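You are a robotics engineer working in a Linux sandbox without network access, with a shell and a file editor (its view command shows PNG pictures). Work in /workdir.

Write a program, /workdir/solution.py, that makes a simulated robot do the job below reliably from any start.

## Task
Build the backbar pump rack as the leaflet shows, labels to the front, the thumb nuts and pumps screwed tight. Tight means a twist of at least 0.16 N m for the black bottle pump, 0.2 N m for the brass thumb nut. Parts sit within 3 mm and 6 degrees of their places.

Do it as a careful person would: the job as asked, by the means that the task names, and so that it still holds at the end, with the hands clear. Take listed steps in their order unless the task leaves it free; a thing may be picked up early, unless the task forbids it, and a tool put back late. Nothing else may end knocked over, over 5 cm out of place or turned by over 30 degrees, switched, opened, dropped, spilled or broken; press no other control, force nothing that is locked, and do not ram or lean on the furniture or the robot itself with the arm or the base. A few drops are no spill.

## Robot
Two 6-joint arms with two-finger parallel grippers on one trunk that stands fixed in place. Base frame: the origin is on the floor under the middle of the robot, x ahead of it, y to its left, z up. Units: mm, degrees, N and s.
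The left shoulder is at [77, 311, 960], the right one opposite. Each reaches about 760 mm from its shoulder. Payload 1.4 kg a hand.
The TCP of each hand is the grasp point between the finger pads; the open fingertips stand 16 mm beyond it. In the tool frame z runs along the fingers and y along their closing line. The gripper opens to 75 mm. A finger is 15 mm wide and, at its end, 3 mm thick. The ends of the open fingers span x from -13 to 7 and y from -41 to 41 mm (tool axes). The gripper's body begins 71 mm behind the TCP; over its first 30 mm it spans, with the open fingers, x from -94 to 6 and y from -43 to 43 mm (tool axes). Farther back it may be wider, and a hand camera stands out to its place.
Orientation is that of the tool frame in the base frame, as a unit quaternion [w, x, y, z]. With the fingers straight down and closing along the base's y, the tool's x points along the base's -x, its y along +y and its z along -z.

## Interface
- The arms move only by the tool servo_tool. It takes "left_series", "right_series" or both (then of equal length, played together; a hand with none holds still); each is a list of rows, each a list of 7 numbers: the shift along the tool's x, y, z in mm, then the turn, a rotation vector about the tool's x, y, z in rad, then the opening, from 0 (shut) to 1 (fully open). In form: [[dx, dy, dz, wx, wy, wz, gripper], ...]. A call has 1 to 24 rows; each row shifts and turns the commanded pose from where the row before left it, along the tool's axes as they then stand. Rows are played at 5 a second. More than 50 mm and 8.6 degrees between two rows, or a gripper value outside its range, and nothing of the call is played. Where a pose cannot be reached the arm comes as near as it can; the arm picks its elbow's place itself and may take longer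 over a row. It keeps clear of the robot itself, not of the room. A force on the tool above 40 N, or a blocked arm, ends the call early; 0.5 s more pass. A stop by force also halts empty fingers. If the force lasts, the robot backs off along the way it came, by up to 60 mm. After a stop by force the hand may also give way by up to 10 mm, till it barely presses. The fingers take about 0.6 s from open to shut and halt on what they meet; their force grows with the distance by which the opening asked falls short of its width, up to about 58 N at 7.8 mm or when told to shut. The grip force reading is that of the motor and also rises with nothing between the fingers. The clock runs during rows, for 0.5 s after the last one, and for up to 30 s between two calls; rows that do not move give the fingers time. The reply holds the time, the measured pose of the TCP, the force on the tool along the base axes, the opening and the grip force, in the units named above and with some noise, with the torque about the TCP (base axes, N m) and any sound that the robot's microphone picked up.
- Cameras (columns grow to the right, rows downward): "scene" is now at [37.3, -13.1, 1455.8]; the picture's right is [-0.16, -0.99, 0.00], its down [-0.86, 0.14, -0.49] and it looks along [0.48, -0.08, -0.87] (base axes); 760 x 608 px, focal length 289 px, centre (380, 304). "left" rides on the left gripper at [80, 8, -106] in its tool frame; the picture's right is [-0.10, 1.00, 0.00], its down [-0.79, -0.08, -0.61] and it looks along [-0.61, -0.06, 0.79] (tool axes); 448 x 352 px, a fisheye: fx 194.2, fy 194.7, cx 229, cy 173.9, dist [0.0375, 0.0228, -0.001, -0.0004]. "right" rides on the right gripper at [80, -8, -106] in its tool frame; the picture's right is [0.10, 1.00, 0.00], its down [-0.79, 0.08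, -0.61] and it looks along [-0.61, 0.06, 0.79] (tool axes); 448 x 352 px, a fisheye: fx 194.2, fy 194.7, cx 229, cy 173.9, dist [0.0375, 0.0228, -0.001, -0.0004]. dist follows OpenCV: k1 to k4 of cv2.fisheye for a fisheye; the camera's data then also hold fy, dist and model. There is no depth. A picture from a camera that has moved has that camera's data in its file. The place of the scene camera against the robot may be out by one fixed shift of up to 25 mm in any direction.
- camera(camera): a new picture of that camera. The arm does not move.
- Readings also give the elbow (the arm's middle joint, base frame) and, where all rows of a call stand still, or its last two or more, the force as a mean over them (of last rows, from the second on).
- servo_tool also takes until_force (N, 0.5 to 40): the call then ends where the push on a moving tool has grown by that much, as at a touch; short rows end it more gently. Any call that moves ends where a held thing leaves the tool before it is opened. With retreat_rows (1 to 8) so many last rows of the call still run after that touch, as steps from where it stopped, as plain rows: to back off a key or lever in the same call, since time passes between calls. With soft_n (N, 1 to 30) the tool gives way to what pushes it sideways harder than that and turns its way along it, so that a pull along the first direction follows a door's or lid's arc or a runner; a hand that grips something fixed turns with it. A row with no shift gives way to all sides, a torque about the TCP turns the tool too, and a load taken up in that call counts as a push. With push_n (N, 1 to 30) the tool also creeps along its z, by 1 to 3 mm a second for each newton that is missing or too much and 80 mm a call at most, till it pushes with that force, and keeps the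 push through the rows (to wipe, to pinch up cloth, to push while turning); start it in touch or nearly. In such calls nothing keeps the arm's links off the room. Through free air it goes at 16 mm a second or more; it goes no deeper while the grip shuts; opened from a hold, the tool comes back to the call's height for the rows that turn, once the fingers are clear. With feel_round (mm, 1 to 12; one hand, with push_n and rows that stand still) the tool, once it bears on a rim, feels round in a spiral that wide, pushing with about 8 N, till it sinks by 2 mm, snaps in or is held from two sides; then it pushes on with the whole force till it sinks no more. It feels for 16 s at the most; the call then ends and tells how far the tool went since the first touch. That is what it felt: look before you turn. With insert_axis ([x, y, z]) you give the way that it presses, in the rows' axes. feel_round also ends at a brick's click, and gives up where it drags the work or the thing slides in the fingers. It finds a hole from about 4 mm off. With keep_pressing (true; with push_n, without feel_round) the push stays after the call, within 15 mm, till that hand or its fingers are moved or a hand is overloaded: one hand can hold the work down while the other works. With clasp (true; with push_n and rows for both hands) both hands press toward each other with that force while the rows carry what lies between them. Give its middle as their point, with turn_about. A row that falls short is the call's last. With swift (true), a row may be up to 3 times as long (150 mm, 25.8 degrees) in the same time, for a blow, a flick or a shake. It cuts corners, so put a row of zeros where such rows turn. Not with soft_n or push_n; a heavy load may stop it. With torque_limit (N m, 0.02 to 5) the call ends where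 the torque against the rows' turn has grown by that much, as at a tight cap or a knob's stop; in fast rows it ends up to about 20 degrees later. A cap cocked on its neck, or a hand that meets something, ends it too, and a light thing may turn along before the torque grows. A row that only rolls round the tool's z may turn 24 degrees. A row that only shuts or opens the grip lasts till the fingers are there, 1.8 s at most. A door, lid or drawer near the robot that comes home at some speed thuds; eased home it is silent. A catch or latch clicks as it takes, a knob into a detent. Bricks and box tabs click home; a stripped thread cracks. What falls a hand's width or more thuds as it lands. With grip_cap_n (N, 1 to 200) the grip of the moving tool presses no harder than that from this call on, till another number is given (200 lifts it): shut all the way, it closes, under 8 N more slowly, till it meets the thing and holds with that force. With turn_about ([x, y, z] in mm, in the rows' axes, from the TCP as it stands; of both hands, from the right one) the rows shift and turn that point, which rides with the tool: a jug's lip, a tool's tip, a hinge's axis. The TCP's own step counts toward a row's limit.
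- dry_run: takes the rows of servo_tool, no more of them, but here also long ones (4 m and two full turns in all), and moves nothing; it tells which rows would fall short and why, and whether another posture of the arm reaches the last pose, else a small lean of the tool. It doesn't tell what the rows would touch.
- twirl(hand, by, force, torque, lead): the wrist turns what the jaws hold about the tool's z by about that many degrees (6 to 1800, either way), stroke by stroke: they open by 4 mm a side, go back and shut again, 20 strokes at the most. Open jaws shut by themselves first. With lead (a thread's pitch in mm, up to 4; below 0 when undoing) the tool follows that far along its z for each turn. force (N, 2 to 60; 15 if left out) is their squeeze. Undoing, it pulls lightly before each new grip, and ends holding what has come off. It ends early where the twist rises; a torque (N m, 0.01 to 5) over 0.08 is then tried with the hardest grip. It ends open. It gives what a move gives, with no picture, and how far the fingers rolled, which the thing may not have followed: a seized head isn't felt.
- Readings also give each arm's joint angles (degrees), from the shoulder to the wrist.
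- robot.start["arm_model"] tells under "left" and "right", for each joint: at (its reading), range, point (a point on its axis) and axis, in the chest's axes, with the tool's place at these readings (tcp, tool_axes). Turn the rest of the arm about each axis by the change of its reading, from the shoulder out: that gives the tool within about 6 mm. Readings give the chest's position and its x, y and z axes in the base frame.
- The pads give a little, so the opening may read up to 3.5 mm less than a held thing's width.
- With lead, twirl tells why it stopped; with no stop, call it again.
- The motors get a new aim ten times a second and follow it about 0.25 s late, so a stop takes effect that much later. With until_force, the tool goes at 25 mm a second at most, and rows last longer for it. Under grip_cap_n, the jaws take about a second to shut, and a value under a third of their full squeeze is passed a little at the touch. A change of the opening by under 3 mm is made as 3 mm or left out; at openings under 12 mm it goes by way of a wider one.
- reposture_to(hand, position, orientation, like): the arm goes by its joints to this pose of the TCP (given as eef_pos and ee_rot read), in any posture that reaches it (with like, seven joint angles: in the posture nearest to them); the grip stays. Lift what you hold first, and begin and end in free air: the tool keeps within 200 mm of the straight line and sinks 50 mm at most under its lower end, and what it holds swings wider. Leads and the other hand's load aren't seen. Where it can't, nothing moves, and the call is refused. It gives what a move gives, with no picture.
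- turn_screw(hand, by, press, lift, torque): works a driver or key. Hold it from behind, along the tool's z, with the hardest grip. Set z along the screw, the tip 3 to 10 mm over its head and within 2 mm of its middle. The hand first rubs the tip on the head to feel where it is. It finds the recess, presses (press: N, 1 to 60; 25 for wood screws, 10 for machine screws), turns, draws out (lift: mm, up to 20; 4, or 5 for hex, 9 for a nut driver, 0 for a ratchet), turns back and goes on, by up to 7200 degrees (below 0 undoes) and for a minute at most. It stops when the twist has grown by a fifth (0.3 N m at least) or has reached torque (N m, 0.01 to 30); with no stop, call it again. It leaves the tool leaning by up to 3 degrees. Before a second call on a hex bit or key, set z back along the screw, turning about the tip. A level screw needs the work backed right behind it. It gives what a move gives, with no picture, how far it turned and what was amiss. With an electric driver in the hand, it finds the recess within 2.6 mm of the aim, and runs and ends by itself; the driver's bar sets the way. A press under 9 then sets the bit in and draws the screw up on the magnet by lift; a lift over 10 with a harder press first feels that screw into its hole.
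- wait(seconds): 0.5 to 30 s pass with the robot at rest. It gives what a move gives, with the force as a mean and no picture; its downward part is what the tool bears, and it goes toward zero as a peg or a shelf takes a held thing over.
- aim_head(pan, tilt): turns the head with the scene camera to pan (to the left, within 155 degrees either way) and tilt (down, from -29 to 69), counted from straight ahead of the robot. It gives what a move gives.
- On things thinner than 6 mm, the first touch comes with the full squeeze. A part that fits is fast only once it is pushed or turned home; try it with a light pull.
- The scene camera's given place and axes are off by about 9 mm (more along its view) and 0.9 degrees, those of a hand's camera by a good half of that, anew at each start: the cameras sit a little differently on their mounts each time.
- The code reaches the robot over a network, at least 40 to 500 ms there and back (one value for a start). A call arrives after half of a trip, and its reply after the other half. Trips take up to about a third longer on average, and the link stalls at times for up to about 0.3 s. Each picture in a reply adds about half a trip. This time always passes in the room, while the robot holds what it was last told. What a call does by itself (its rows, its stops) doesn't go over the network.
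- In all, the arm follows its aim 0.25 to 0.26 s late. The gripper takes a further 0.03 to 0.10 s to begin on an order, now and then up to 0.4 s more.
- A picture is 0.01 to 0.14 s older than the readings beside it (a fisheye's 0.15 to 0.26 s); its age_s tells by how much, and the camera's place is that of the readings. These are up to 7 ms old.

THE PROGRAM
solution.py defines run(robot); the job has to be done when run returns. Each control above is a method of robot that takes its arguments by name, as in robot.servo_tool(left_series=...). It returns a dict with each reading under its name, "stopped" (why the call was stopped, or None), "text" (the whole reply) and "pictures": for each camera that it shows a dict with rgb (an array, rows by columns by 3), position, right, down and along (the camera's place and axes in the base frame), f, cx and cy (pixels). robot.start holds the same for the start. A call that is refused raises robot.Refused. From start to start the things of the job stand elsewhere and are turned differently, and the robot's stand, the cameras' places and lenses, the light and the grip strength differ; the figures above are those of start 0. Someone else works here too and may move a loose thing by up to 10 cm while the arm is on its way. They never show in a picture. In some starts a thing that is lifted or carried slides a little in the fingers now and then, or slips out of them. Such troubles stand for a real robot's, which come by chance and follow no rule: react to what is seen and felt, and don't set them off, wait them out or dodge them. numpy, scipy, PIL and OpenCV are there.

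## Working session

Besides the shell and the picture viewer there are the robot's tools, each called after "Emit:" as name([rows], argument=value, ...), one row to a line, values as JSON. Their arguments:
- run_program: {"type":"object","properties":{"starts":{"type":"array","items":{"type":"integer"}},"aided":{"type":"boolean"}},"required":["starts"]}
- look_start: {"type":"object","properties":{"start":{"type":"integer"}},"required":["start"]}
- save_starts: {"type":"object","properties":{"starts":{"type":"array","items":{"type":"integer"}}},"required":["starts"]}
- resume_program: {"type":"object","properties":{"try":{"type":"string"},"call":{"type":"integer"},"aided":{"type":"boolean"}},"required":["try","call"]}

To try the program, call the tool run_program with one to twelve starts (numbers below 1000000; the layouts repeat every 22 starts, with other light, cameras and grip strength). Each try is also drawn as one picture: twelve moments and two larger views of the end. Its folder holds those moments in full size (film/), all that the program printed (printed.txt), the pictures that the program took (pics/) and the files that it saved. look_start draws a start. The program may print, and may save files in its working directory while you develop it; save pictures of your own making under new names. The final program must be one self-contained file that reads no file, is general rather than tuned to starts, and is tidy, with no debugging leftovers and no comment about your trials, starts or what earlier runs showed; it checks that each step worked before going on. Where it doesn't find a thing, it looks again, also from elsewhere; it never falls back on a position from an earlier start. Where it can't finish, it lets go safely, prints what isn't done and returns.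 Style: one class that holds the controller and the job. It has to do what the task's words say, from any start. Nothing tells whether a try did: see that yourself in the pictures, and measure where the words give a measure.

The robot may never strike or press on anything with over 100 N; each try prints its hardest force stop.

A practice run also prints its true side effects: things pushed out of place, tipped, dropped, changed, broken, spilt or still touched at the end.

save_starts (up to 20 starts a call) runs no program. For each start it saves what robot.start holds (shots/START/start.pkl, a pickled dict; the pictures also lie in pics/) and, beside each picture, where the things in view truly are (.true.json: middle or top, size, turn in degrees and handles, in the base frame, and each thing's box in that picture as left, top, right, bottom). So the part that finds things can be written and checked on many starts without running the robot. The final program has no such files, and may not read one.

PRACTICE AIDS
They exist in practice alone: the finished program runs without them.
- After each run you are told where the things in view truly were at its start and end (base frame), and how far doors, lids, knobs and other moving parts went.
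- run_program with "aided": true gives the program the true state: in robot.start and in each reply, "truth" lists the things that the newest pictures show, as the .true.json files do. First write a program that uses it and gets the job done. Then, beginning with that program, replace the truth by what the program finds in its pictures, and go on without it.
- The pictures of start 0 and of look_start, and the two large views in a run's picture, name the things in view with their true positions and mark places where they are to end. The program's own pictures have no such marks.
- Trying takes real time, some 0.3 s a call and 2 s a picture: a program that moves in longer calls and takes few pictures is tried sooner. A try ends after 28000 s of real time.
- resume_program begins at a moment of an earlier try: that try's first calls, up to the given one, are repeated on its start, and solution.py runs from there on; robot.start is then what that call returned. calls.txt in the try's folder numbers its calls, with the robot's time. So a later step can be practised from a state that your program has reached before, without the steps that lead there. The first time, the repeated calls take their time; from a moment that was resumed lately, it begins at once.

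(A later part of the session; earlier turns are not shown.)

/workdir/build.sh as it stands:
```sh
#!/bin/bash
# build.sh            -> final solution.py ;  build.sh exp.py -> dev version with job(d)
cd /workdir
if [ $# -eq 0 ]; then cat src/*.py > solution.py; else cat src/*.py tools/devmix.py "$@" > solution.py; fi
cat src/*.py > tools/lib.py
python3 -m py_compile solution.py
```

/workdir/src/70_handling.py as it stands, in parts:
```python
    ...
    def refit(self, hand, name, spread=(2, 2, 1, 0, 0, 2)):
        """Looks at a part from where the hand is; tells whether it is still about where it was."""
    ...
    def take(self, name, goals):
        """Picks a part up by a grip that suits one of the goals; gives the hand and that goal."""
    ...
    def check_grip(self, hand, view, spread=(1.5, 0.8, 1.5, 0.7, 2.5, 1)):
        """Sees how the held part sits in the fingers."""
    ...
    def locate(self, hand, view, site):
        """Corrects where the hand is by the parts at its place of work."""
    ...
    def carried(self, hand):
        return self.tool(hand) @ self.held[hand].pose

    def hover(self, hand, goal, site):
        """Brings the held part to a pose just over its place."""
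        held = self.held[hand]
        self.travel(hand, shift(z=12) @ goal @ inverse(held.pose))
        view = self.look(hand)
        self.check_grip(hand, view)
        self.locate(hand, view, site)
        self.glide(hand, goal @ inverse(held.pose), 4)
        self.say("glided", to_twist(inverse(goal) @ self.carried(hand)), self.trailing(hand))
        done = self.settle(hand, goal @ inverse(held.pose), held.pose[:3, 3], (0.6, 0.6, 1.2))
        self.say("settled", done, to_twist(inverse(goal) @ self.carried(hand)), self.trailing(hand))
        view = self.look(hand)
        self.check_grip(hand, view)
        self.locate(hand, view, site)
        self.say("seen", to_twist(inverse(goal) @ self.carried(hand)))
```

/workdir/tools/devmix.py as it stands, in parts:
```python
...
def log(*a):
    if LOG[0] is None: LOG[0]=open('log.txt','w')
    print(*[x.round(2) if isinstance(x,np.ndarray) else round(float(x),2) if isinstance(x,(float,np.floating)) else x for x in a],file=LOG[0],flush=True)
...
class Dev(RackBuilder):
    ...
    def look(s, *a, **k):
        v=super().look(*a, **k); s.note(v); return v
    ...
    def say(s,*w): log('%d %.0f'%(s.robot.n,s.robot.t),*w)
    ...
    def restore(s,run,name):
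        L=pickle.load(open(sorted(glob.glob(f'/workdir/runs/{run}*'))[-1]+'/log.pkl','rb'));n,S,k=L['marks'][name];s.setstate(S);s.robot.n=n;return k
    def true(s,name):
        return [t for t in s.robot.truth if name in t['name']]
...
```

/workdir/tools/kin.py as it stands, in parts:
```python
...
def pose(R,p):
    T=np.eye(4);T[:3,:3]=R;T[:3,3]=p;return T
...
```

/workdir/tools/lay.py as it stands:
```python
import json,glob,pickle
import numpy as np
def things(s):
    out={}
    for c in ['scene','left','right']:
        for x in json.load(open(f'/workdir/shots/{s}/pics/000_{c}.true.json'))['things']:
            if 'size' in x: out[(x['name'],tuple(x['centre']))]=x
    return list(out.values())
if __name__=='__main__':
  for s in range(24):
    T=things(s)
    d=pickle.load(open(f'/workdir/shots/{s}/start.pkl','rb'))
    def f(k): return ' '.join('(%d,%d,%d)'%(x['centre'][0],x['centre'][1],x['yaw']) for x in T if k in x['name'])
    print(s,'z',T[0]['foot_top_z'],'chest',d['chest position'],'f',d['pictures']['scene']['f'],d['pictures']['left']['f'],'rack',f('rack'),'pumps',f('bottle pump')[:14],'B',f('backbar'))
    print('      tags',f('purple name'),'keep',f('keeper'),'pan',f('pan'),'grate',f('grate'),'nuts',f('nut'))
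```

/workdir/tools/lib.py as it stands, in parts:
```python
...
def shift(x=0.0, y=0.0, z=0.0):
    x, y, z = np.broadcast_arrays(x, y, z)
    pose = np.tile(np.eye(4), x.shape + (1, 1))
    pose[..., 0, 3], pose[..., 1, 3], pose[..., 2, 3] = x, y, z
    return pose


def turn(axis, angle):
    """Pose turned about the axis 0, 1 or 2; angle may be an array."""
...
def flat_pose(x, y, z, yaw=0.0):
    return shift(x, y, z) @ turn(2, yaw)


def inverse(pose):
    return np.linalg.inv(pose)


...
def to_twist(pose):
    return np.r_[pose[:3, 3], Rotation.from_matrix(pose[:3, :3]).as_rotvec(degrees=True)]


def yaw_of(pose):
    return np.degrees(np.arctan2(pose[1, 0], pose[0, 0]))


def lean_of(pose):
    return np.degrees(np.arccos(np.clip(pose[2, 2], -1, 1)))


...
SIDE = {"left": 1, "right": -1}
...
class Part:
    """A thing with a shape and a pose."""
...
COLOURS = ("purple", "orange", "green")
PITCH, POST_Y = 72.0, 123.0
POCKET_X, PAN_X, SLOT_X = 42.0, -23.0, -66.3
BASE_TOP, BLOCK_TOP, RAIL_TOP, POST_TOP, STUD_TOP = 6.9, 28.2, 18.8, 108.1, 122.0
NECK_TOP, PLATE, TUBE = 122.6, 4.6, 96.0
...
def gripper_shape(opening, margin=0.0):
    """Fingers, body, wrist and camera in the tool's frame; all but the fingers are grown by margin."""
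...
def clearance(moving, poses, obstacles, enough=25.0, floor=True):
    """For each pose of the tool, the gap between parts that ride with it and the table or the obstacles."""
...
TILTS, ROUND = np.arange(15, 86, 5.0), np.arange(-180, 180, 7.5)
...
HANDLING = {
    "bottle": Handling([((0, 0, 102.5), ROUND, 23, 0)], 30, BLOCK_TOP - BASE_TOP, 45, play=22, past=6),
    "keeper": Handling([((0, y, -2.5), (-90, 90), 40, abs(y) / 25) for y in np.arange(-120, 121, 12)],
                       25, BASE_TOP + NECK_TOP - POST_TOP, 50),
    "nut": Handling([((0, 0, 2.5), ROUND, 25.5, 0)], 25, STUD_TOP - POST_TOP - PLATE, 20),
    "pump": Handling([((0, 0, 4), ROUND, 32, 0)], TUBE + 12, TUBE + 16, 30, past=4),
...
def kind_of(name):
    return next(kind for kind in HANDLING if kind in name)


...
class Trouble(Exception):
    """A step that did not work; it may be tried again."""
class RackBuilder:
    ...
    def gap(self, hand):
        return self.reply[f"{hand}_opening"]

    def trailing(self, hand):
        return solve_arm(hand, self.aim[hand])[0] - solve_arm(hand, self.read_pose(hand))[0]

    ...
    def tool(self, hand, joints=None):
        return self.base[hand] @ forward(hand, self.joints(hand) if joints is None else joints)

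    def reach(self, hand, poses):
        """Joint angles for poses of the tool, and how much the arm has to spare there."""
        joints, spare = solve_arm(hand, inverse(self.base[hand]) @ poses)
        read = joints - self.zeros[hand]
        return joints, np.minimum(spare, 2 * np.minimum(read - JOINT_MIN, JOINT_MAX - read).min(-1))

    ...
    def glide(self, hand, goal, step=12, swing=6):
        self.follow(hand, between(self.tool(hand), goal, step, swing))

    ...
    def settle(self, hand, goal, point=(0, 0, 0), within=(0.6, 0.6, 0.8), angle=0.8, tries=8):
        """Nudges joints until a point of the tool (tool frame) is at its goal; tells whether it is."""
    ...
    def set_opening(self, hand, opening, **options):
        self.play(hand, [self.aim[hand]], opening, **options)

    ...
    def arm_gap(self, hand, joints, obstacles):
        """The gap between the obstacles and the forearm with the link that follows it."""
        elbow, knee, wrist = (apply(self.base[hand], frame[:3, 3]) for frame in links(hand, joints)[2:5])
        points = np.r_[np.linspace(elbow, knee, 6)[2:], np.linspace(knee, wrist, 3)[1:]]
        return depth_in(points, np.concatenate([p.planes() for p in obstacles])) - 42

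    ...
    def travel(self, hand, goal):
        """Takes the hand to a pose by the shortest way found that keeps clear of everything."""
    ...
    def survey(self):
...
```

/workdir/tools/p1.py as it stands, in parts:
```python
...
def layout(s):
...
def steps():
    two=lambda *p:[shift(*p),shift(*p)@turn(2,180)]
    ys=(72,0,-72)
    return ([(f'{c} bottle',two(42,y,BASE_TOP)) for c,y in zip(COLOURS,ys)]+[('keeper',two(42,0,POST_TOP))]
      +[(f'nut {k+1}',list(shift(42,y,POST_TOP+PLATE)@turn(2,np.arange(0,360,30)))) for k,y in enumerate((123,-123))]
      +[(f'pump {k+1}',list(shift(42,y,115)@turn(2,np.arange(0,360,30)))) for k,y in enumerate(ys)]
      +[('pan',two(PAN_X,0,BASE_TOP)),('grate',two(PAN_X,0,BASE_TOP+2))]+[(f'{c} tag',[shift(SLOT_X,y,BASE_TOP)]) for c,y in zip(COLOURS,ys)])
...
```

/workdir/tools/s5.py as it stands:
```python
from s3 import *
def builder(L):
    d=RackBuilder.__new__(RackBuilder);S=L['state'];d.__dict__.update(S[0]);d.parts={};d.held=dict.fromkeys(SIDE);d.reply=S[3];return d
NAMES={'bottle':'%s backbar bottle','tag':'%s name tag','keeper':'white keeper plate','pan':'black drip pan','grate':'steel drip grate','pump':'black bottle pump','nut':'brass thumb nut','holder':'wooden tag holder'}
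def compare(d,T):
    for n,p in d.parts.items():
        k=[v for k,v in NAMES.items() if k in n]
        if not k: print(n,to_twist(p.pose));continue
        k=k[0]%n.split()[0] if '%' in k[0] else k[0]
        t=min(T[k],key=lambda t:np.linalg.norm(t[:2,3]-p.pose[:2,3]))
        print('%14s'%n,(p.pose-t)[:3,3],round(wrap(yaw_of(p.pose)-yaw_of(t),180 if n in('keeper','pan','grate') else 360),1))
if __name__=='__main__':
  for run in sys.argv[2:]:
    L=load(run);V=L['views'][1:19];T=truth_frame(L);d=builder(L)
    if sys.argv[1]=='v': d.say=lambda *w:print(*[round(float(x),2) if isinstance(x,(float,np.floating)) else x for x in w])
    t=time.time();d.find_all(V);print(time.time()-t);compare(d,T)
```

Emit:
run_program(starts=[0,1], aided=true)

```text
start 0: the program ran to its end; ended at 131 s after 72 calls; force stops 0; side effects: shampoo flask is still touched; picture: runs/012_start0/film.png
truly, at the start (base frame, mm): purple backbar bottle middle [518.0, 163.0, 801.0], turned 148.0 degrees; purple name tag middle [405.0, 32.0, 763.0], turned -95.0 degrees; orange backbar bottle middle [572.0, 326.0, 801.0], turned -89.0 degrees; orange name tag middle [399.0, -40.0, 763.0], turned -95.0 degrees; green backbar bottle middle [749.0, 290.0, 801.0], turned 25.0 degrees; green name tag middle [411.0, 104.0, 763.0], turned -95.0 degrees; white keeper plate middle [549.0, -238.0, 756.0], turned -1.0 degrees; black drip pan middle [632.0, -324.0, 748.0], turned 3.0 degrees; steel drip grate middle [608.0, -409.0, 752.0], turned -10.0 degrees; black bottle pump middle [479.0, 248.0, 816.0], turned -90.0 degrees; black bottle pump middle [554.0, 248.0, 816.0], turned -90.0 degrees; black bottle pump middle [629.0, 248.0, 816.0], turned -90.0 degrees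; brass thumb nut middle [400.0, -163.0, 746.0], turned -78.0 degrees; brass thumb nut middle [444.0, -368.0, 746.0], turned -118.0 degrees; wooden tag holder middle [405.0, 32.0, 748.0], turned -95.0 degrees; small yellow t-shirt middle [538.0, 558.0, 770.0], its own corners (two of the hem, then the upper outer ends) [[522.0, 593.0, 748.0], [520.0, 566.0, 741.0], [452.0, 501.0, 741.0], [638.0, 587.0, 741.0]], the middle of its top edge [563.0, 516.0, 741.0], 21% lying open
truly, at the end (base frame, mm): purple backbar bottle middle [618.0, 37.0, 810.0], turned 88.0 degrees; purple name tag middle [405.0, 32.0, 763.0], turned -95.0 degrees; orange backbar bottle middle [572.0, 326.0, 801.0], turned -89.0 degrees; orange name tag middle [399.0, -40.0, 763.0], turned -95.0 degrees; green name tag middle [411.0, 104.0, 763.0], turned -95.0 degrees; white keeper plate middle [549.0, -238.0, 756.0], turned -1.0 degrees; black drip pan middle [632.0, -324.0, 748.0], turned 3.0 degrees; steel drip grate middle [608.0, -409.0, 752.0], turned -10.0 degrees; black bottle pump middle [479.0, 248.0, 816.0], turned -90.0 degrees; black bottle pump middle [554.0, 248.0, 816.0], turned -90.0 degrees; black bottle pump middle [629.0, 248.0, 816.0], turned -90.0 degrees; brass thumb nut middle [400.0, -163.0, 746.0], turned -78.0 degrees; brass thumb nut middle [444.0, -368.0, 746.0], turned -118.0 degrees; steel pump rack middle [574.0, -35.0, 801.0], turned -90.0 degrees; leaflet middle [829.0, -49.0, 873.0], turned -90.0 degrees; wooden tag holder middle [405.0, 32.0, 748.0], turned -95.0 degrees

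start 1: the program ran to its end; ended at 130 s after 63 calls; force stops 0; side effects: shampoo flask is still touched; picture: runs/012_start1/film.png
truly, at the start (base frame, mm): purple backbar bottle middle [544.0, 145.0, 801.0], turned -5.0 degrees; purple name tag middle [352.0, 23.0, 763.0], turned -97.0 degrees; orange backbar bottle middle [641.0, 284.0, 801.0], turned -100.0 degrees; orange name tag middle [343.0, -48.0, 763.0], turned -97.0 degrees; green backbar bottle middle [446.0, 326.0, 801.0], turned -152.0 degrees; green name tag middle [360.0, 95.0, 763.0], turned -97.0 degrees; white keeper plate middle [421.0, -215.0, 756.0], turned -2.0 degrees; black drip pan middle [566.0, -313.0, 748.0], turned 2.0 degrees; steel drip grate middle [507.0, -420.0, 752.0], turned -7.0 degrees; black bottle pump middle [379.0, 248.0, 816.0], turned -90.0 degrees; black bottle pump middle [454.0, 248.0, 816.0], turned -90.0 degrees; black bottle pump middle [529.0, 248.0, 816.0], turned -90.0 degrees; brass thumb nut middle [301.0, -325.0, 746.0], turned -99.0 degrees; brass thumb nut middle [356.0, -314.0, 746.0], turned -72.0 degrees; wooden plate rest middle [421.0, -215.0, 747.0], turned -92.0 degrees; small yellow t-shirt middle [438.0, 558.0, 770.0], its own corners (two of the hem, then the upper outer ends) [[422.0, 593.0, 748.0], [420.0, 566.0, 741.0], [352.0, 501.0, 741.0], [538.0, 587.0, 741.0]], the middle of its top edge [463.0, 516.0, 741.0], 21% lying open
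truly, at the end (base frame, mm): purple backbar bottle middle [518.0, 36.0, 810.0], turned -90.0 degrees; purple name tag middle [352.0, 23.0, 763.0], turned -97.0 degrees; orange backbar bottle middle [641.0, 284.0, 801.0], turned -100.0 degrees; orange name tag middle [343.0, -48.0, 763.0], turned -97.0 degrees; green backbar bottle middle [446.0, 326.0, 801.0], turned -152.0 degrees; green name tag middle [360.0, 95.0, 763.0], turned -97.0 degrees; white keeper plate middle [421.0, -215.0, 756.0], turned -2.0 degrees; black drip pan middle [566.0, -313.0, 748.0], turned 2.0 degrees; steel drip grate middle [507.0, -420.0, 752.0], turned -7.0 degrees; black bottle pump middle [379.0, 248.0, 816.0], turned -90.0 degrees; black bottle pump middle [454.0, 248.0, 816.0], turned -90.0 degrees; black bottle pump middle [529.0, 248.0, 816.0], turned -90.0 degrees; brass thumb nut middle [301.0, -325.0, 746.0], turned -99.0 degrees; brass thumb nut middle [356.0, -314.0, 746.0], turned -72.0 degrees; steel pump rack middle [474.0, -35.0, 801.0], turned -90.0 degrees; leaflet middle [717.0, 2.0, 873.0], turned -88.0 degrees
```

```bash
cd /workdir; for s in 0 1; do grep -v found runs/012_start$s/log.txt | cut -c1-260; cat runs/012_start$s/printed.txt | tail -5; done
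```

```text
41 70 rack 0.78
MARK surveyed call 41
41 70 plan purple bottle left (np.float64(17.2), 10, np.float64(35.0)) 20.7 45.0
43 102 refit purple bottle 0.66 84.5 [-0.13  1.1   0.28  0.   -0.    1.13] [0.51 0.49 0.31]
45 103 refit purple bottle 0.62 90.35 [ 1.51  0.56  0.76  0.   -0.    0.25] [0.31 0.29 0.19]
46 104 before settle [2.14 1.31 0.65]
49 107 after settle [ 1.31 -0.2   0.4 ]
50 108 closed 23.1 38.8
51 110 lifted [ 0.86 -0.32 31.41] [ 0.18 -1.34 -0.27  0.37  0.23  0.07]
52 110 in hand purple bottle 0.63 85.11 [ 1.44 -0.44 -1.93  0.33 -0.29  0.37] [0.36 0.27 0.56 0.29 0.36 0.3 ] 23.1
MARK taken call 52
54 115 in hand purple bottle 0.64 85.92 [ 0.33  0.02 -0.38  0.06 -0.14  0.09] [0.34 0.27 0.55 0.3  0.36 0.3 ] 23.1
54 115 located [0.81] [280.68] [ 1.35 -1.31  0.58] [0.55 0.23 0.31 0.07 0.13 0.09]
55 116 glided [-0.42  2.78 -6.85  0.32  0.05 -0.01] [-0.01  1.   -0.75  0.53 -0.67 -0.18]
63 123 settled False [-0.58  0.9  -2.24 -0.21  1.31  0.22] [ 0.16  0.56  0.11 -0.69  0.18  0.66]
64 123 in hand purple bottle 0.59 79.01 [-0.04  0.04 -0.22 -0.02 -1.44 -0.1 ] [0.36 0.28 0.57 0.29 0.38 0.31] 23.1
64 123 located [0.76] [274.35] [-0.37 -0.93  0.11] [0.52 0.21 0.3  0.07 0.13 0.09]
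64 123 seen [ 1.38 -1.71 -2.04 -1.07  0.14  0.35]
MARK hover call 64
[{'name': 'purple backbar bottle', 'centre': [619.0, 36.0, 829.0], 'size': [48.0, 48.0, 123.0], 'yaw': 89.0, 'tilt': 1, 'foot_top_z': [767.0, 892.0]}]
time_s: 124.4
left_eef_pos: [622.9, 34.6, 887.5]
left_ee_rot: [0.347, 0.291, 0.882, -0.128]
left_ft_force: [-4.3, 2.3, -0.6]
left_mean force: [-5.49, 2.23, -0.49]
left_wrist_torque: [-0.01, -0.02, -0.03]
left_opening: 23.1
left_finger_force: 39.4
left_joint angles: [23.1, 56.8, 0.0, 49.5, 31.2, 79.5, -9.3]
left_elbow: [281.9, 205.0, 1103.8]
right_eef_pos: [197.2, -537.7, 1050.6]
right_ee_rot: [0.094, 0.501, 0.859, -0.055]
right_ft_force: [-1.1, 1.3, -1.6]
right_mean force: [-0.38, 0.46, -1.0]
right_wrist_torque: [-0.04, -0.07, 0.06]
right_opening: 75.0
right_finger_force: 0.0
right_joint angles: [-60.0, 0.7, 0.0, 86.7, 80.0, 90.2, 0.5]
right_elbow: [72.0, -320.0, 1224.1]
chest position: [0.2, 0.1, 960.1]
chest axes: [[1.0, 0.0, 0.0], [0.0, 1.0, 0.0], [0.0, 0.0, 1.0]]
head pan, tilt: [-9.0, 60.7]
[-0.16 -0.35 18.16  0.01 -0.03  0.01] [ 0.26  0.44  0.06  0.99  0.49 -0.49] [4.9, -2.1, 0.8]
[-0.84 -0.49 14.56 -0.01  0.25 -0.09] [ 0.1   0.76  0.81 -0.78  0.34 -0.47] [0.9, -0.6, 1.1]
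[-0.87 -0.55  8.88  0.07  0.12 -0.09] [ 0.   -1.03  0.2  -0.2   0.54 -0.43] [5.6, -2.0, -1.9]
[-0.19  0.64  7.29  0.03 -0.06  0.07] [-0.17 -0.85 -0.04 -0.14  0.45 -0.36] [2.2, -2.0, -0.6]
[-0.12  0.86  4.76 -0.01  0.08  0.13] [-0.05  1.11  0.08 -0.73  0.07 -0.41] [-6.6, 2.4, -0.2]
[ 0.05  0.57  2.47 -0.1   0.05  0.09] [ 0.22  1.2   0.75 -0.94  0.13 -0.51] [-2.2, 0.0, 3.0]
[{'name': 'purple backbar bottle', 'centre': [618.0, 37.0, 810.0], 'size': [48.0, 48.0, 123.0], 'yaw': 88.0, 'tilt': 1, 'foot_top_z': [748.0, 872.0]}]
cpu 28.95 robot 130.3 calls 72
41 75 rack 0.72
MARK surveyed call 41
41 75 plan purple bottle left (np.float64(17.2), 10, np.float64(100.0)) 17.53 45.0
43 106 refit purple bottle 0.56 57.69 [ 0.16 -0.31  0.98  0.    0.   -0.58] [0.46 1.02 0.37]
45 108 refit purple bottle 0.42 43.71 [ 1.31  0.99 -0.05 -0.   -0.    0.7 ] [0.43 0.91 0.28]
46 109 before settle [ 3.21 -2.18  2.46]
47 110 after settle [-1.11  0.18 -0.42]
48 112 closed 23.0 41.5
49 113 lifted [-0.99  0.42 28.34] [-0.23 -1.21 -0.53 -0.03 -0.23 -0.18]
50 113 in hand purple bottle 0.43 39.28 [-1.2   0.37 -1.35  0.34 -1.02 -0.08] [0.67 0.35 0.85 0.51 0.59 0.53] 23.0
MARK taken call 50
52 120 in hand purple bottle 0.38 30.82 [ 0.42  0.12  0.29  0.22  0.02 -0.09] [0.66 0.35 0.94 0.55 0.61 0.69] 23.0
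52 120 located [0.72] [266.05] [-0.69 -1.29 -0.71] [0.43 0.32 0.35 0.08 0.13 0.07]
53 121 glided [-3.71  0.91 -1.37  0.32  0.54  0.01] [ 0.17  0.6   0.45 -1.1  -0.27  0.06]
54 122 settled True [ 0.05  0.15 -0.94  0.07 -0.18 -0.  ] [ 0.23  0.65  0.16 -0.72 -0.28 -0.52]
55 122 in hand purple bottle 0.36 28.63 [-0.01  0.06  0.12 -0.03  0.2  -0.06] [0.67 0.35 0.96 0.55 0.61 0.67] 23.0
55 122 located [0.75] [272.51] [0.49 0.52 0.16] [0.39 0.32 0.3  0.07 0.12 0.07]
55 122 seen [ 0.18  0.97 -0.86  0.24  0.05  0.09]
MARK hover call 55
[{'name': 'purple backbar bottle', 'centre': [518.0, 37.0, 832.0], 'size': [48.0, 48.0, 123.0], 'yaw': -90.0, 'tilt': 1, 'foot_top_z': [770.0, 894.0]}]
time_s: 124.1
left_eef_pos: [518.1, 31.8, 893.6]
left_ee_rot: [0.339, 0.546, 0.741, -0.194]
left_ft_force: [-0.6, 0.1, 0.7]
left_mean force: [-0.11, 0.33, 0.76]
left_wrist_torque: [0.01, 0.03, 0.03]
left_opening: 23.0
left_finger_force: 41.7
left_joint angles: [24.3, 35.3, 0.0, 86.0, 21.1, 61.3, -38.6]
left_elbow: [217.0, 229.1, 1176.0]
right_eef_pos: [195.1, -538.7, 1051.1]
right_ee_rot: [0.095, 0.503, 0.857, -0.057]
right_ft_force: [-0.6, 2.0, -1.0]
right_mean force: [-0.41, 1.28, -1.08]
right_wrist_torque: [-0.01, -0.01, 0.0]
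right_opening: 75.0
right_finger_force: 0.1
right_joint angles: [-60.4, 0.5, 0.0, 86.8, 79.9, 90.2, 0.4]
right_elbow: [71.1, -319.9, 1224.0]
chest position: [0.0, 0.1, 960.1]
chest axes: [[1.0, 0.0, 0.0], [0.0, 1.0, 0.0], [0.0, 0.0, 1.0]]
head pan, tilt: [-1.8, 58.8]
[-2.46  0.04 17.27  0.12  0.23 -0.1 ] [ 0.11  1.01  0.03 -0.25 -0.57 -0.27] [-5.9, 2.6, -0.4]
[-0.74  0.2  13.98  0.08  0.17 -0.27] [-0.15  0.77 -0.3  -0.61 -0.38 -0.03] [-1.6, 0.7, -0.6]
[-1.64  0.78  9.09  0.04  0.38  0.26] [-0.05  0.69  0.2  -0.27  0.34  0.18] [-0.1, 0.1, 0.8]
[-1.79  0.51  5.32  0.16  0.38 -0.02] [ 0.01  0.77  0.48 -0.63  0.15 -0.46] [-0.7, 0.0, 1.0]
[-0.77 -0.3   1.73  0.16  0.38 -0.09] [-0.08  0.52  1.01 -0.91  0.15 -0.43] [-0.4, -0.2, 1.8]
[-1.22 -0.9   1.16  0.08  0.32 -0.11] [-0.3  -1.18  1.12 -1.31  0.28 -0.37] [-2.6, 0.3, 0.7]
[{'name': 'purple backbar bottle', 'centre': [518.0, 36.0, 810.0], 'size': [48.0, 48.0, 123.0], 'yaw': -90.0, 'tilt': 0, 'foot_top_z': [748.0, 871.0]}]
cpu 28.03 robot 130.0 calls 63
```

```bash
cd /workdir
python3 - <<'E'
p='/workdir/src/70_handling.py';s=open(p).read()
a=s.index('    def hover(self')
s=s[:a]+'''    def move_part(self, hand, pose, step=3):
        self.glide(hand, pose @ inverse(self.held[hand].pose), step)

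    def hover(self, hand, goal, site, within):
        """Brings the held part to a pose just over its place."""
        held = self.held[hand]
        for _ in range(3):
            view = self.look(hand)
            self.check_grip(hand, view)
            self.locate(hand, view, site)
            miss = to_twist(inverse(goal) @ self.carried(hand))
            self.say("seen", miss)
            if np.hypot(*miss[:2]) < within + 0.3 and abs(miss[2]) < 2.5:
                break
            if np.linalg.norm(miss[:3]) > 5:
                self.move_part(hand, goal, 4)
                self.say("glided", to_twist(inverse(goal) @ self.carried(hand)), self.trailing(hand))
            done = self.settle(hand, goal @ inverse(held.pose), held.pose[:3, 3], (within, within, 2), tries=5)
            self.say("settled", done, to_twist(inverse(goal) @ self.carried(hand)), self.trailing(hand))

    def lower(self, hand, goal, depth):
        """Lowers the held part through the mouth of its place; tells whether it went in."""
        for height in sorted({max(depth - 8, -2), -2}, reverse=True):
            self.move_part(hand, shift(z=height) @ goal, 2.5)
            miss = to_twist(inverse(goal) @ self.carried(hand))
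            self.say("lowered", height, miss, self.trailing(hand))
            if miss[2] > min(height + 6, depth - 2.5):
                return False
        return True

    def let_go(self, hand, opening):
        held = self.held[hand]
        self.parts[held.name], self.held[hand] = Part(held.name, held.shape, self.carried(hand)), None
        self.set_opening(hand, opening)
        self.glide(hand, self.tool(hand) @ shift(z=-30), 8)

    def put(self, name, goals, site):
        how = HANDLING[kind_of(name)]
        hand, goal = self.take(name, goals)
        self.travel(hand, shift(z=how.depth + 14) @ goal @ inverse(self.held[hand].pose))
        for attempt in range(4):
            self.hover(hand, shift(z=how.depth + 5) @ goal, site, 0.8)
            self.mark(f"{name} hover {attempt}", hand=hand, goal=goal)
            if self.lower(hand, goal, how.depth):
                break
            self.move_part(hand, shift(z=how.depth + 8) @ goal)
        else:
            raise Trouble(f"the {name} doesn't go in")
        self.let_go(hand, self.gap(hand) + how.play)
        self.parts[name].pose = flat_pose(*goals[0][:3, 3], yaw_of(goal))
        self.refit(hand, name, (1.5, 1.5, 2, 1, 1, 1.5))

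    # -------------------------------------------------------------- screwing

    def sweep(self, name, seat, hands=SIDE):
        """The hand and the grips, from first to last, of the widest clockwise stroke round a seat."""
        how, others = HANDLING[kind_of(name)], self.others(name)
        gripper = Part("gripper", gripper_shape(round(how.widths[0] + how.play), 3), np.eye(4))
        best = (0, None, None)
        for hand, row in itertools.product(hands, range(2, len(TILTS))):
            poses = seat @ how.grips[row::len(TILTS)][::-1]
            joints, spare = self.reach(hand, np.stack([poses, shift(z=15) @ poses], 1))
            good = (spare.min(1) > 6) & (np.abs(joints[:, 0, 4] - 90) < 68)
            if good.sum() > best[0]:
                good[good] = clearance([gripper], shift(z=3) @ poses[good], others) > 2.5
                good[good] = [self.arm_gap(hand, q, others) > 3 for q in joints[good, 0]]
                runs = ndimage.label(good)[0]
                run = runs == np.argmax(np.bincount(runs, good))
                if good.any() and min(run.sum(), 19) > best[0]:
                    best = (min(run.sum(), 19), hand, inverse(seat) @ poses[run][max(run.sum() - 19, 0) // 2:][:19])
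        if best[0] < 4:
            raise Trouble(f"no room to turn the {name}")
        return best[1:]

    def mark(self, name, **values):
        pass
'''
open(p,'w').write(s)
E
cat > tools/ex8.py <<'E'
def two(*p): return [shift(*p),shift(*p)@turn(2,180)]
def job(d):
    d.survey();d.mark('surveyed')
    for c,y in zip(COLOURS,(72,0,-72)): d.put(c+' bottle',two(POCKET_X,y,BASE_TOP),['rack']);d.mark(c)
    d.put('keeper',[shift(POCKET_X,0,POST_TOP+r/4)@turn(1,-r)@turn(2,a) for r in (0,6,12) for a in (0,180)],['rack']);d.mark('keeper')
    log(d.true('keeper'))
    seat=shift(POCKET_X,POST_Y,POST_TOP+PLATE);name='nut 1'
    hand,grips=d.sweep(name,seat);log('sweep',hand,len(grips),yaw_of(grips[0]@turn(2,180)),180-lean_of(grips[0]))
    hand,goal=d.take(name,list(seat@turn(2,np.arange(0,360,30))));d.mark('nut taken',hand=hand,goal=goal)
    d.travel(hand,shift(z=24)@goal@inverse(d.held[hand].pose))
    d.hover(hand,shift(z=13)@goal,['rack'],.6);d.mark('nut hover',hand=hand,goal=goal);log(d.true('nut'))
    d.lower(hand,goal,9.3);d.look(hand);log(d.true('nut'))
E
./build.sh tools/ex8.py; cd tools; cat > p3.py <<'E'
from p1 import *
for s in (0,1,7,18,19):
    d,F=layout(s);out=[];t=time.time()
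    for name,goals in steps()[:9]:
        if name[:3] in('nut','pum'):
            h,g=d.sweep(name,goals[0]);out.append('%s %d..%d/%d'%(h[0],yaw_of(g[0]@turn(2,180)),yaw_of(g[-1]@turn(2,180)),round(180-lean_of(g[0]))))
        d.parts[name].pose=goals[0]
    print(s,F[:2,3].round(),out,time.time()-t)
E
python3 p3.py
```

```text
0 [575. -36.] ['l 37..-52/55', 'r 75..-52/60', 'l 30..-82/60', 'r 75..-22/55', 'r 75..-37/50'] 0.6268525123596191
1 [475. -36.] ['l 45..-89/25', 'r 90..-44/25', 'l 37..-97/30', 'r 97..-37/30', 'r 90..-44/25'] 0.8142685890197754
7 [575.  64.] ['l 45..-67/40', 'r 82..-29/60', 'l 45..-82/65', 'l 22..-67/45', 'r 82..-22/65'] 0.6084015369415283
18 [ 487. -396.] ['r 105..-22/40', 'r 82..-52/25', 'r 105..-29/25', 'r 97..-37/25', 'r 90..-44/25'] 0.6263294219970703
19 [525. 114.] ['l 60..-74/25', 'r 90..-29/55', 'l 60..-74/30', 'l 45..-89/45', 'r 90..-22/60'] 0.5437905788421631
```

Emit:
run_program(starts=[0,1,18], aided=true)

```text
start 0: the program crashed; ended at 246 s after 178 calls; force stops 0; side effects: rinse flask is still touched; picture: runs/013_start0/film.png
truly, at the start (base frame, mm): purple backbar bottle middle [518.0, 163.0, 801.0], turned 148.0 degrees; purple name tag middle [405.0, 32.0, 763.0], turned -95.0 degrees; orange backbar bottle middle [572.0, 326.0, 801.0], turned -89.0 degrees; orange name tag middle [399.0, -40.0, 763.0], turned -95.0 degrees; green backbar bottle middle [749.0, 290.0, 801.0], turned 25.0 degrees; green name tag middle [411.0, 104.0, 763.0], turned -95.0 degrees; white keeper plate middle [549.0, -238.0, 756.0], turned -1.0 degrees; black drip pan middle [632.0, -324.0, 748.0], turned 3.0 degrees; steel drip grate middle [608.0, -409.0, 752.0], turned -10.0 degrees; black bottle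 pump middle [479.0, 248.0, 816.0], turned -90.0 degrees; black bottle pump middle [554.0, 248.0, 816.0], turned -90.0 degrees; black bottle pump middle [629.0, 248.0, 816.0], turned -90.0 degrees; brass thumb nut middle [400.0, -163.0, 746.0], turned -78.0 degrees; brass thumb nut middle [444.0, -368.0, 746.0], turned -118.0 degrees; wooden tag holder middle [405.0, 32.0, 748.0], turned -95.0 degrees; small yellow t-shirt middle [538.0, 558.0, 770.0], its own corners (two of the hem, then the upper outer ends) [[522.0, 593.0, 748.0], [520.0, 566.0, 741.0], [452.0, 501.0, 741.0], [638.0, 587.0, 741.0]], the middle of its top edge [563.0, 516.0, 741.0], 21% lying open
truly, at the end (base frame, mm): purple backbar bottle middle [617.0, 37.0, 809.0], turned 89.0 degrees; purple name tag middle [405.0, 32.0, 763.0], turned -95.0 degrees; orange backbar bottle middle [618.0, -35.0, 809.0], turned -90.0 degrees; orange name tag middle [399.0, -40.0, 763.0], turned -95.0 degrees; green backbar bottle middle [614.0, -109.0, 831.0], turned 87.0 degrees; green name tag middle [411.0, 104.0, 763.0], turned -95.0 degrees; white keeper plate middle [549.0, -238.0, 756.0], turned -1.0 degrees; black drip pan middle [632.0, -324.0, 748.0], turned 3.0 degrees; steel drip grate middle [608.0, -409.0, 752.0], turned -10.0 degrees; black bottle pump middle [479.0, 248.0, 816.0], turned -90.0 degrees; black bottle pump middle [554.0, 248.0, 816.0], turned -90.0 degrees; black bottle pump middle [629.0, 248.0, 816.0], turned -90.0 degrees; brass thumb nut middle [400.0, -163.0, 746.0], turned -78.0 degrees; brass thumb nut middle [444.0, -368.0, 746.0], turned -118.0 degrees; steel pump rack middle [574.0, -35.0, 801.0], turned -90.0 degrees; wooden plate rest middle [549.0, -238.0, 747.0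], turned -91.0 degrees
Traceback (most recent call last):
  File "solution.py", line 1438, in run
    try: job(d)
         ~~~^^^
  File "solution.py", line 1443, in job
    for c,y in zip(COLOURS,(72,0,-72)): d.put(c+' bottle',two(POCKET_X,y,BASE_TOP),['rack']);d.mark(c)
                                        ~~~~~^^^^^^^^^^^^^^^^^^^^^^^^^^^^^^^^^^^^^^^^^^^^^^^
  File "solution.py", line 1356, in put
    raise Trouble(f"the {name} doesn't go in")
<run_path>.Trouble: the green bottle doesn't go in

start 1: the program crashed; ended at 241 s after 142 calls; force stops 0; side effects: none; picture: runs/013_start1/film.png
truly, at the start (base frame, mm): purple backbar bottle middle [544.0, 145.0, 801.0], turned -5.0 degrees; purple name tag middle [352.0, 23.0, 763.0], turned -97.0 degrees; orange backbar bottle middle [641.0, 284.0, 801.0], turned -100.0 degrees; orange name tag middle [343.0, -48.0, 763.0], turned -97.0 degrees; green backbar bottle middle [446.0, 326.0, 801.0], turned -152.0 degrees; green name tag middle [360.0, 95.0, 763.0], turned -97.0 degrees; white keeper plate middle [421.0, -215.0, 756.0], turned -2.0 degrees; black drip pan middle [566.0, -313.0, 748.0], turned 2.0 degrees; steel drip grate middle [507.0, -420.0, 752.0], turned -7.0 degrees; black bottle pump middle [379.0, 248.0, 816.0], turned -90.0 degrees; black bottle pump middle [454.0, 248.0, 816.0], turned -90.0 degrees; black bottle pump middle [529.0, 248.0, 816.0], turned -90.0 degrees; brass thumb nut middle [301.0, -325.0, 746.0], turned -99.0 degrees; brass thumb nut middle [356.0, -314.0, 746.0], turned -72.0 degrees; wooden plate rest middle [421.0, -215.0, 747.0], turned -92.0 degrees; small yellow t-shirt middle [438.0, 558.0, 770.0], its own corners (two of the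 hem, then the upper outer ends) [[422.0, 593.0, 748.0], [420.0, 566.0, 741.0], [352.0, 501.0, 741.0], [538.0, 587.0, 741.0]], the middle of its top edge [463.0, 516.0, 741.0], 21% lying open
truly, at the end (base frame, mm): purple backbar bottle middle [517.0, 37.0, 809.0], turned -89.0 degrees; purple name tag middle [352.0, 23.0, 763.0], turned -97.0 degrees; orange backbar bottle middle [517.0, -35.0, 809.0], turned -91.0 degrees; orange name tag middle [343.0, -48.0, 763.0], turned -97.0 degrees; green backbar bottle middle [517.0, -107.0, 809.0], turned 90.0 degrees; green name tag middle [360.0, 95.0, 763.0], turned -97.0 degrees; white keeper plate middle [517.0, -34.0, 850.0], turned 90.0 degrees; black drip pan middle [566.0, -313.0, 748.0], turned 2.0 degrees; steel drip grate middle [507.0, -420.0, 752.0], turned -7.0 degrees; black bottle pump middle [379.0, 248.0, 816.0], turned -90.0 degrees; black bottle pump middle [454.0, 248.0, 816.0], turned -90.0 degrees; black bottle pump middle [529.0, 248.0, 816.0], turned -90.0 degrees; brass thumb nut middle [301.0, -325.0, 746.0], turned -99.0 degrees; brass thumb nut middle [356.0, -314.0, 746.0], turned -72.0 degrees; steel pump rack middle [474.0, -35.0, 801.0], turned -90.0 degrees; leaflet middle [717.0, 2.0, 873.0], turned -88.0 degrees
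Traceback (most recent call last):
  File "solution.py", line 1438, in run
    try: job(d)
         ~~~^^^
  File "solution.py", line 1448, in job
    hand,goal=d.take(name,list(seat@turn(2,np.arange(0,360,30))));d.mark('nut taken',hand=hand,goal=goal)
              ~~~~~~^^^^^^^^^^^^^^^^^^^^^^^^^^^^^^^^^^^^^^^^^^^^^
  File "solution.py", line 1265, in take
    hand, grip, width, goal = self.plan(name, goals)
                              ~~~~~~~~~^^^^^^^^^^^^^
  File "solution.py", line 1238, in plan
    raise Trouble(f"no grip takes the {name} to its place")
<run_path>.Trouble: no grip takes the nut 1 to its place

start 18: the program crashed; ended at 259 s after 181 calls; force stops 0; side effects: none; picture: runs/013_start18/film.png
truly, at the start (base frame, mm): purple backbar bottle middle [676.0, -77.0, 801.0], turned -148.0 degrees; purple name tag middle [408.0, -282.0, 763.0], turned -149.0 degrees; orange backbar bottle middle [664.0, -308.0, 801.0], turned -120.0 degrees; orange name tag middle [346.0, -318.0, 763.0], turned -149.0 degrees; green backbar bottle middle [524.0, -146.0, 801.0], turned -10.0 degrees; green name tag middle [470.0, -245.0, 763.0], turned -149.0 degrees; white keeper plate middle [346.0, -510.0, 756.0], turned -44.0 degrees; black drip pan middle [272.0, -609.0, 748.0], turned -19.0 degrees; steel drip grate middle [189.0, -693.0, 752.0], turned 140.0 degrees; black bottle pump middle [620.0, -128.0, 816.0], turned -135.0 degrees; black bottle pump middle [673.0, -181.0, 816.0], turned -135.0 degrees; black bottle pump middle [726.0, -234.0, 816.0], turned -135.0 degrees; brass thumb nut middle [197.0, -498.0, 746.0], turned -149.0 degrees; brass thumb nut middle [143.0, -480.0, 746.0], turned -151.0 degrees; wooden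 tag holder middle [408.0, -282.0, 748.0], turned -149.0 degrees; wooden plate rest middle [346.0, -510.0, 747.0], turned -134.0 degrees
truly, at the end (base frame, mm): purple backbar bottle middle [568.0, -374.0, 809.0], turned -134.0 degrees; purple name tag middle [408.0, -282.0, 763.0], turned -149.0 degrees; orange backbar bottle middle [518.0, -426.0, 809.0], turned -135.0 degrees; orange name tag middle [346.0, -318.0, 763.0], turned -149.0 degrees; green backbar bottle middle [467.0, -477.0, 809.0], turned -136.0 degrees; green name tag middle [470.0, -245.0, 763.0], turned -149.0 degrees; white keeper plate middle [519.0, -425.0, 850.0], turned 45.0 degrees; black drip pan middle [272.0, -609.0, 748.0], turned -19.0 degrees; steel drip grate middle [189.0, -693.0, 752.0], turned 140.0 degrees; black bottle pump middle [620.0, -128.0, 816.0], turned -135.0 degrees; black bottle pump middle [673.0, -181.0, 816.0], turned -135.0 degrees; black bottle pump middle [726.0, -234.0, 816.0], turned -135.0 degrees; brass thumb nut middle [197.0, -498.0, 746.0], turned -149.0 degrees; steel pump rack middle [487.0, -395.0, 801.0], turned -135.0 degrees; leaflet middle [618.0, -597.0, 873.0], turned -134.0 degrees; wooden plate rest middle [346.0, -510.0, 747.0], turned -134.0 degrees
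Traceback (most recent call last):
  File "solution.py", line 1438, in run
    try: job(d)
         ~~~^^^
  File "solution.py", line 1448, in job
    hand,goal=d.take(name,list(seat@turn(2,np.arange(0,360,30))));d.mark('nut taken',hand=hand,goal=goal)
              ~~~~~~^^^^^^^^^^^^^^^^^^^^^^^^^^^^^^^^^^^^^^^^^^^^^
  File "solution.py", line 1265, in take
    hand, grip, width, goal = self.plan(name, goals)
                              ~~~~~~~~~^^^^^^^^^^^^^
  File "solution.py", line 1238, in plan
    raise Trouble(f"no grip takes the {name} to its place")
<run_path>.Trouble: no grip takes the nut 1 to its place
```

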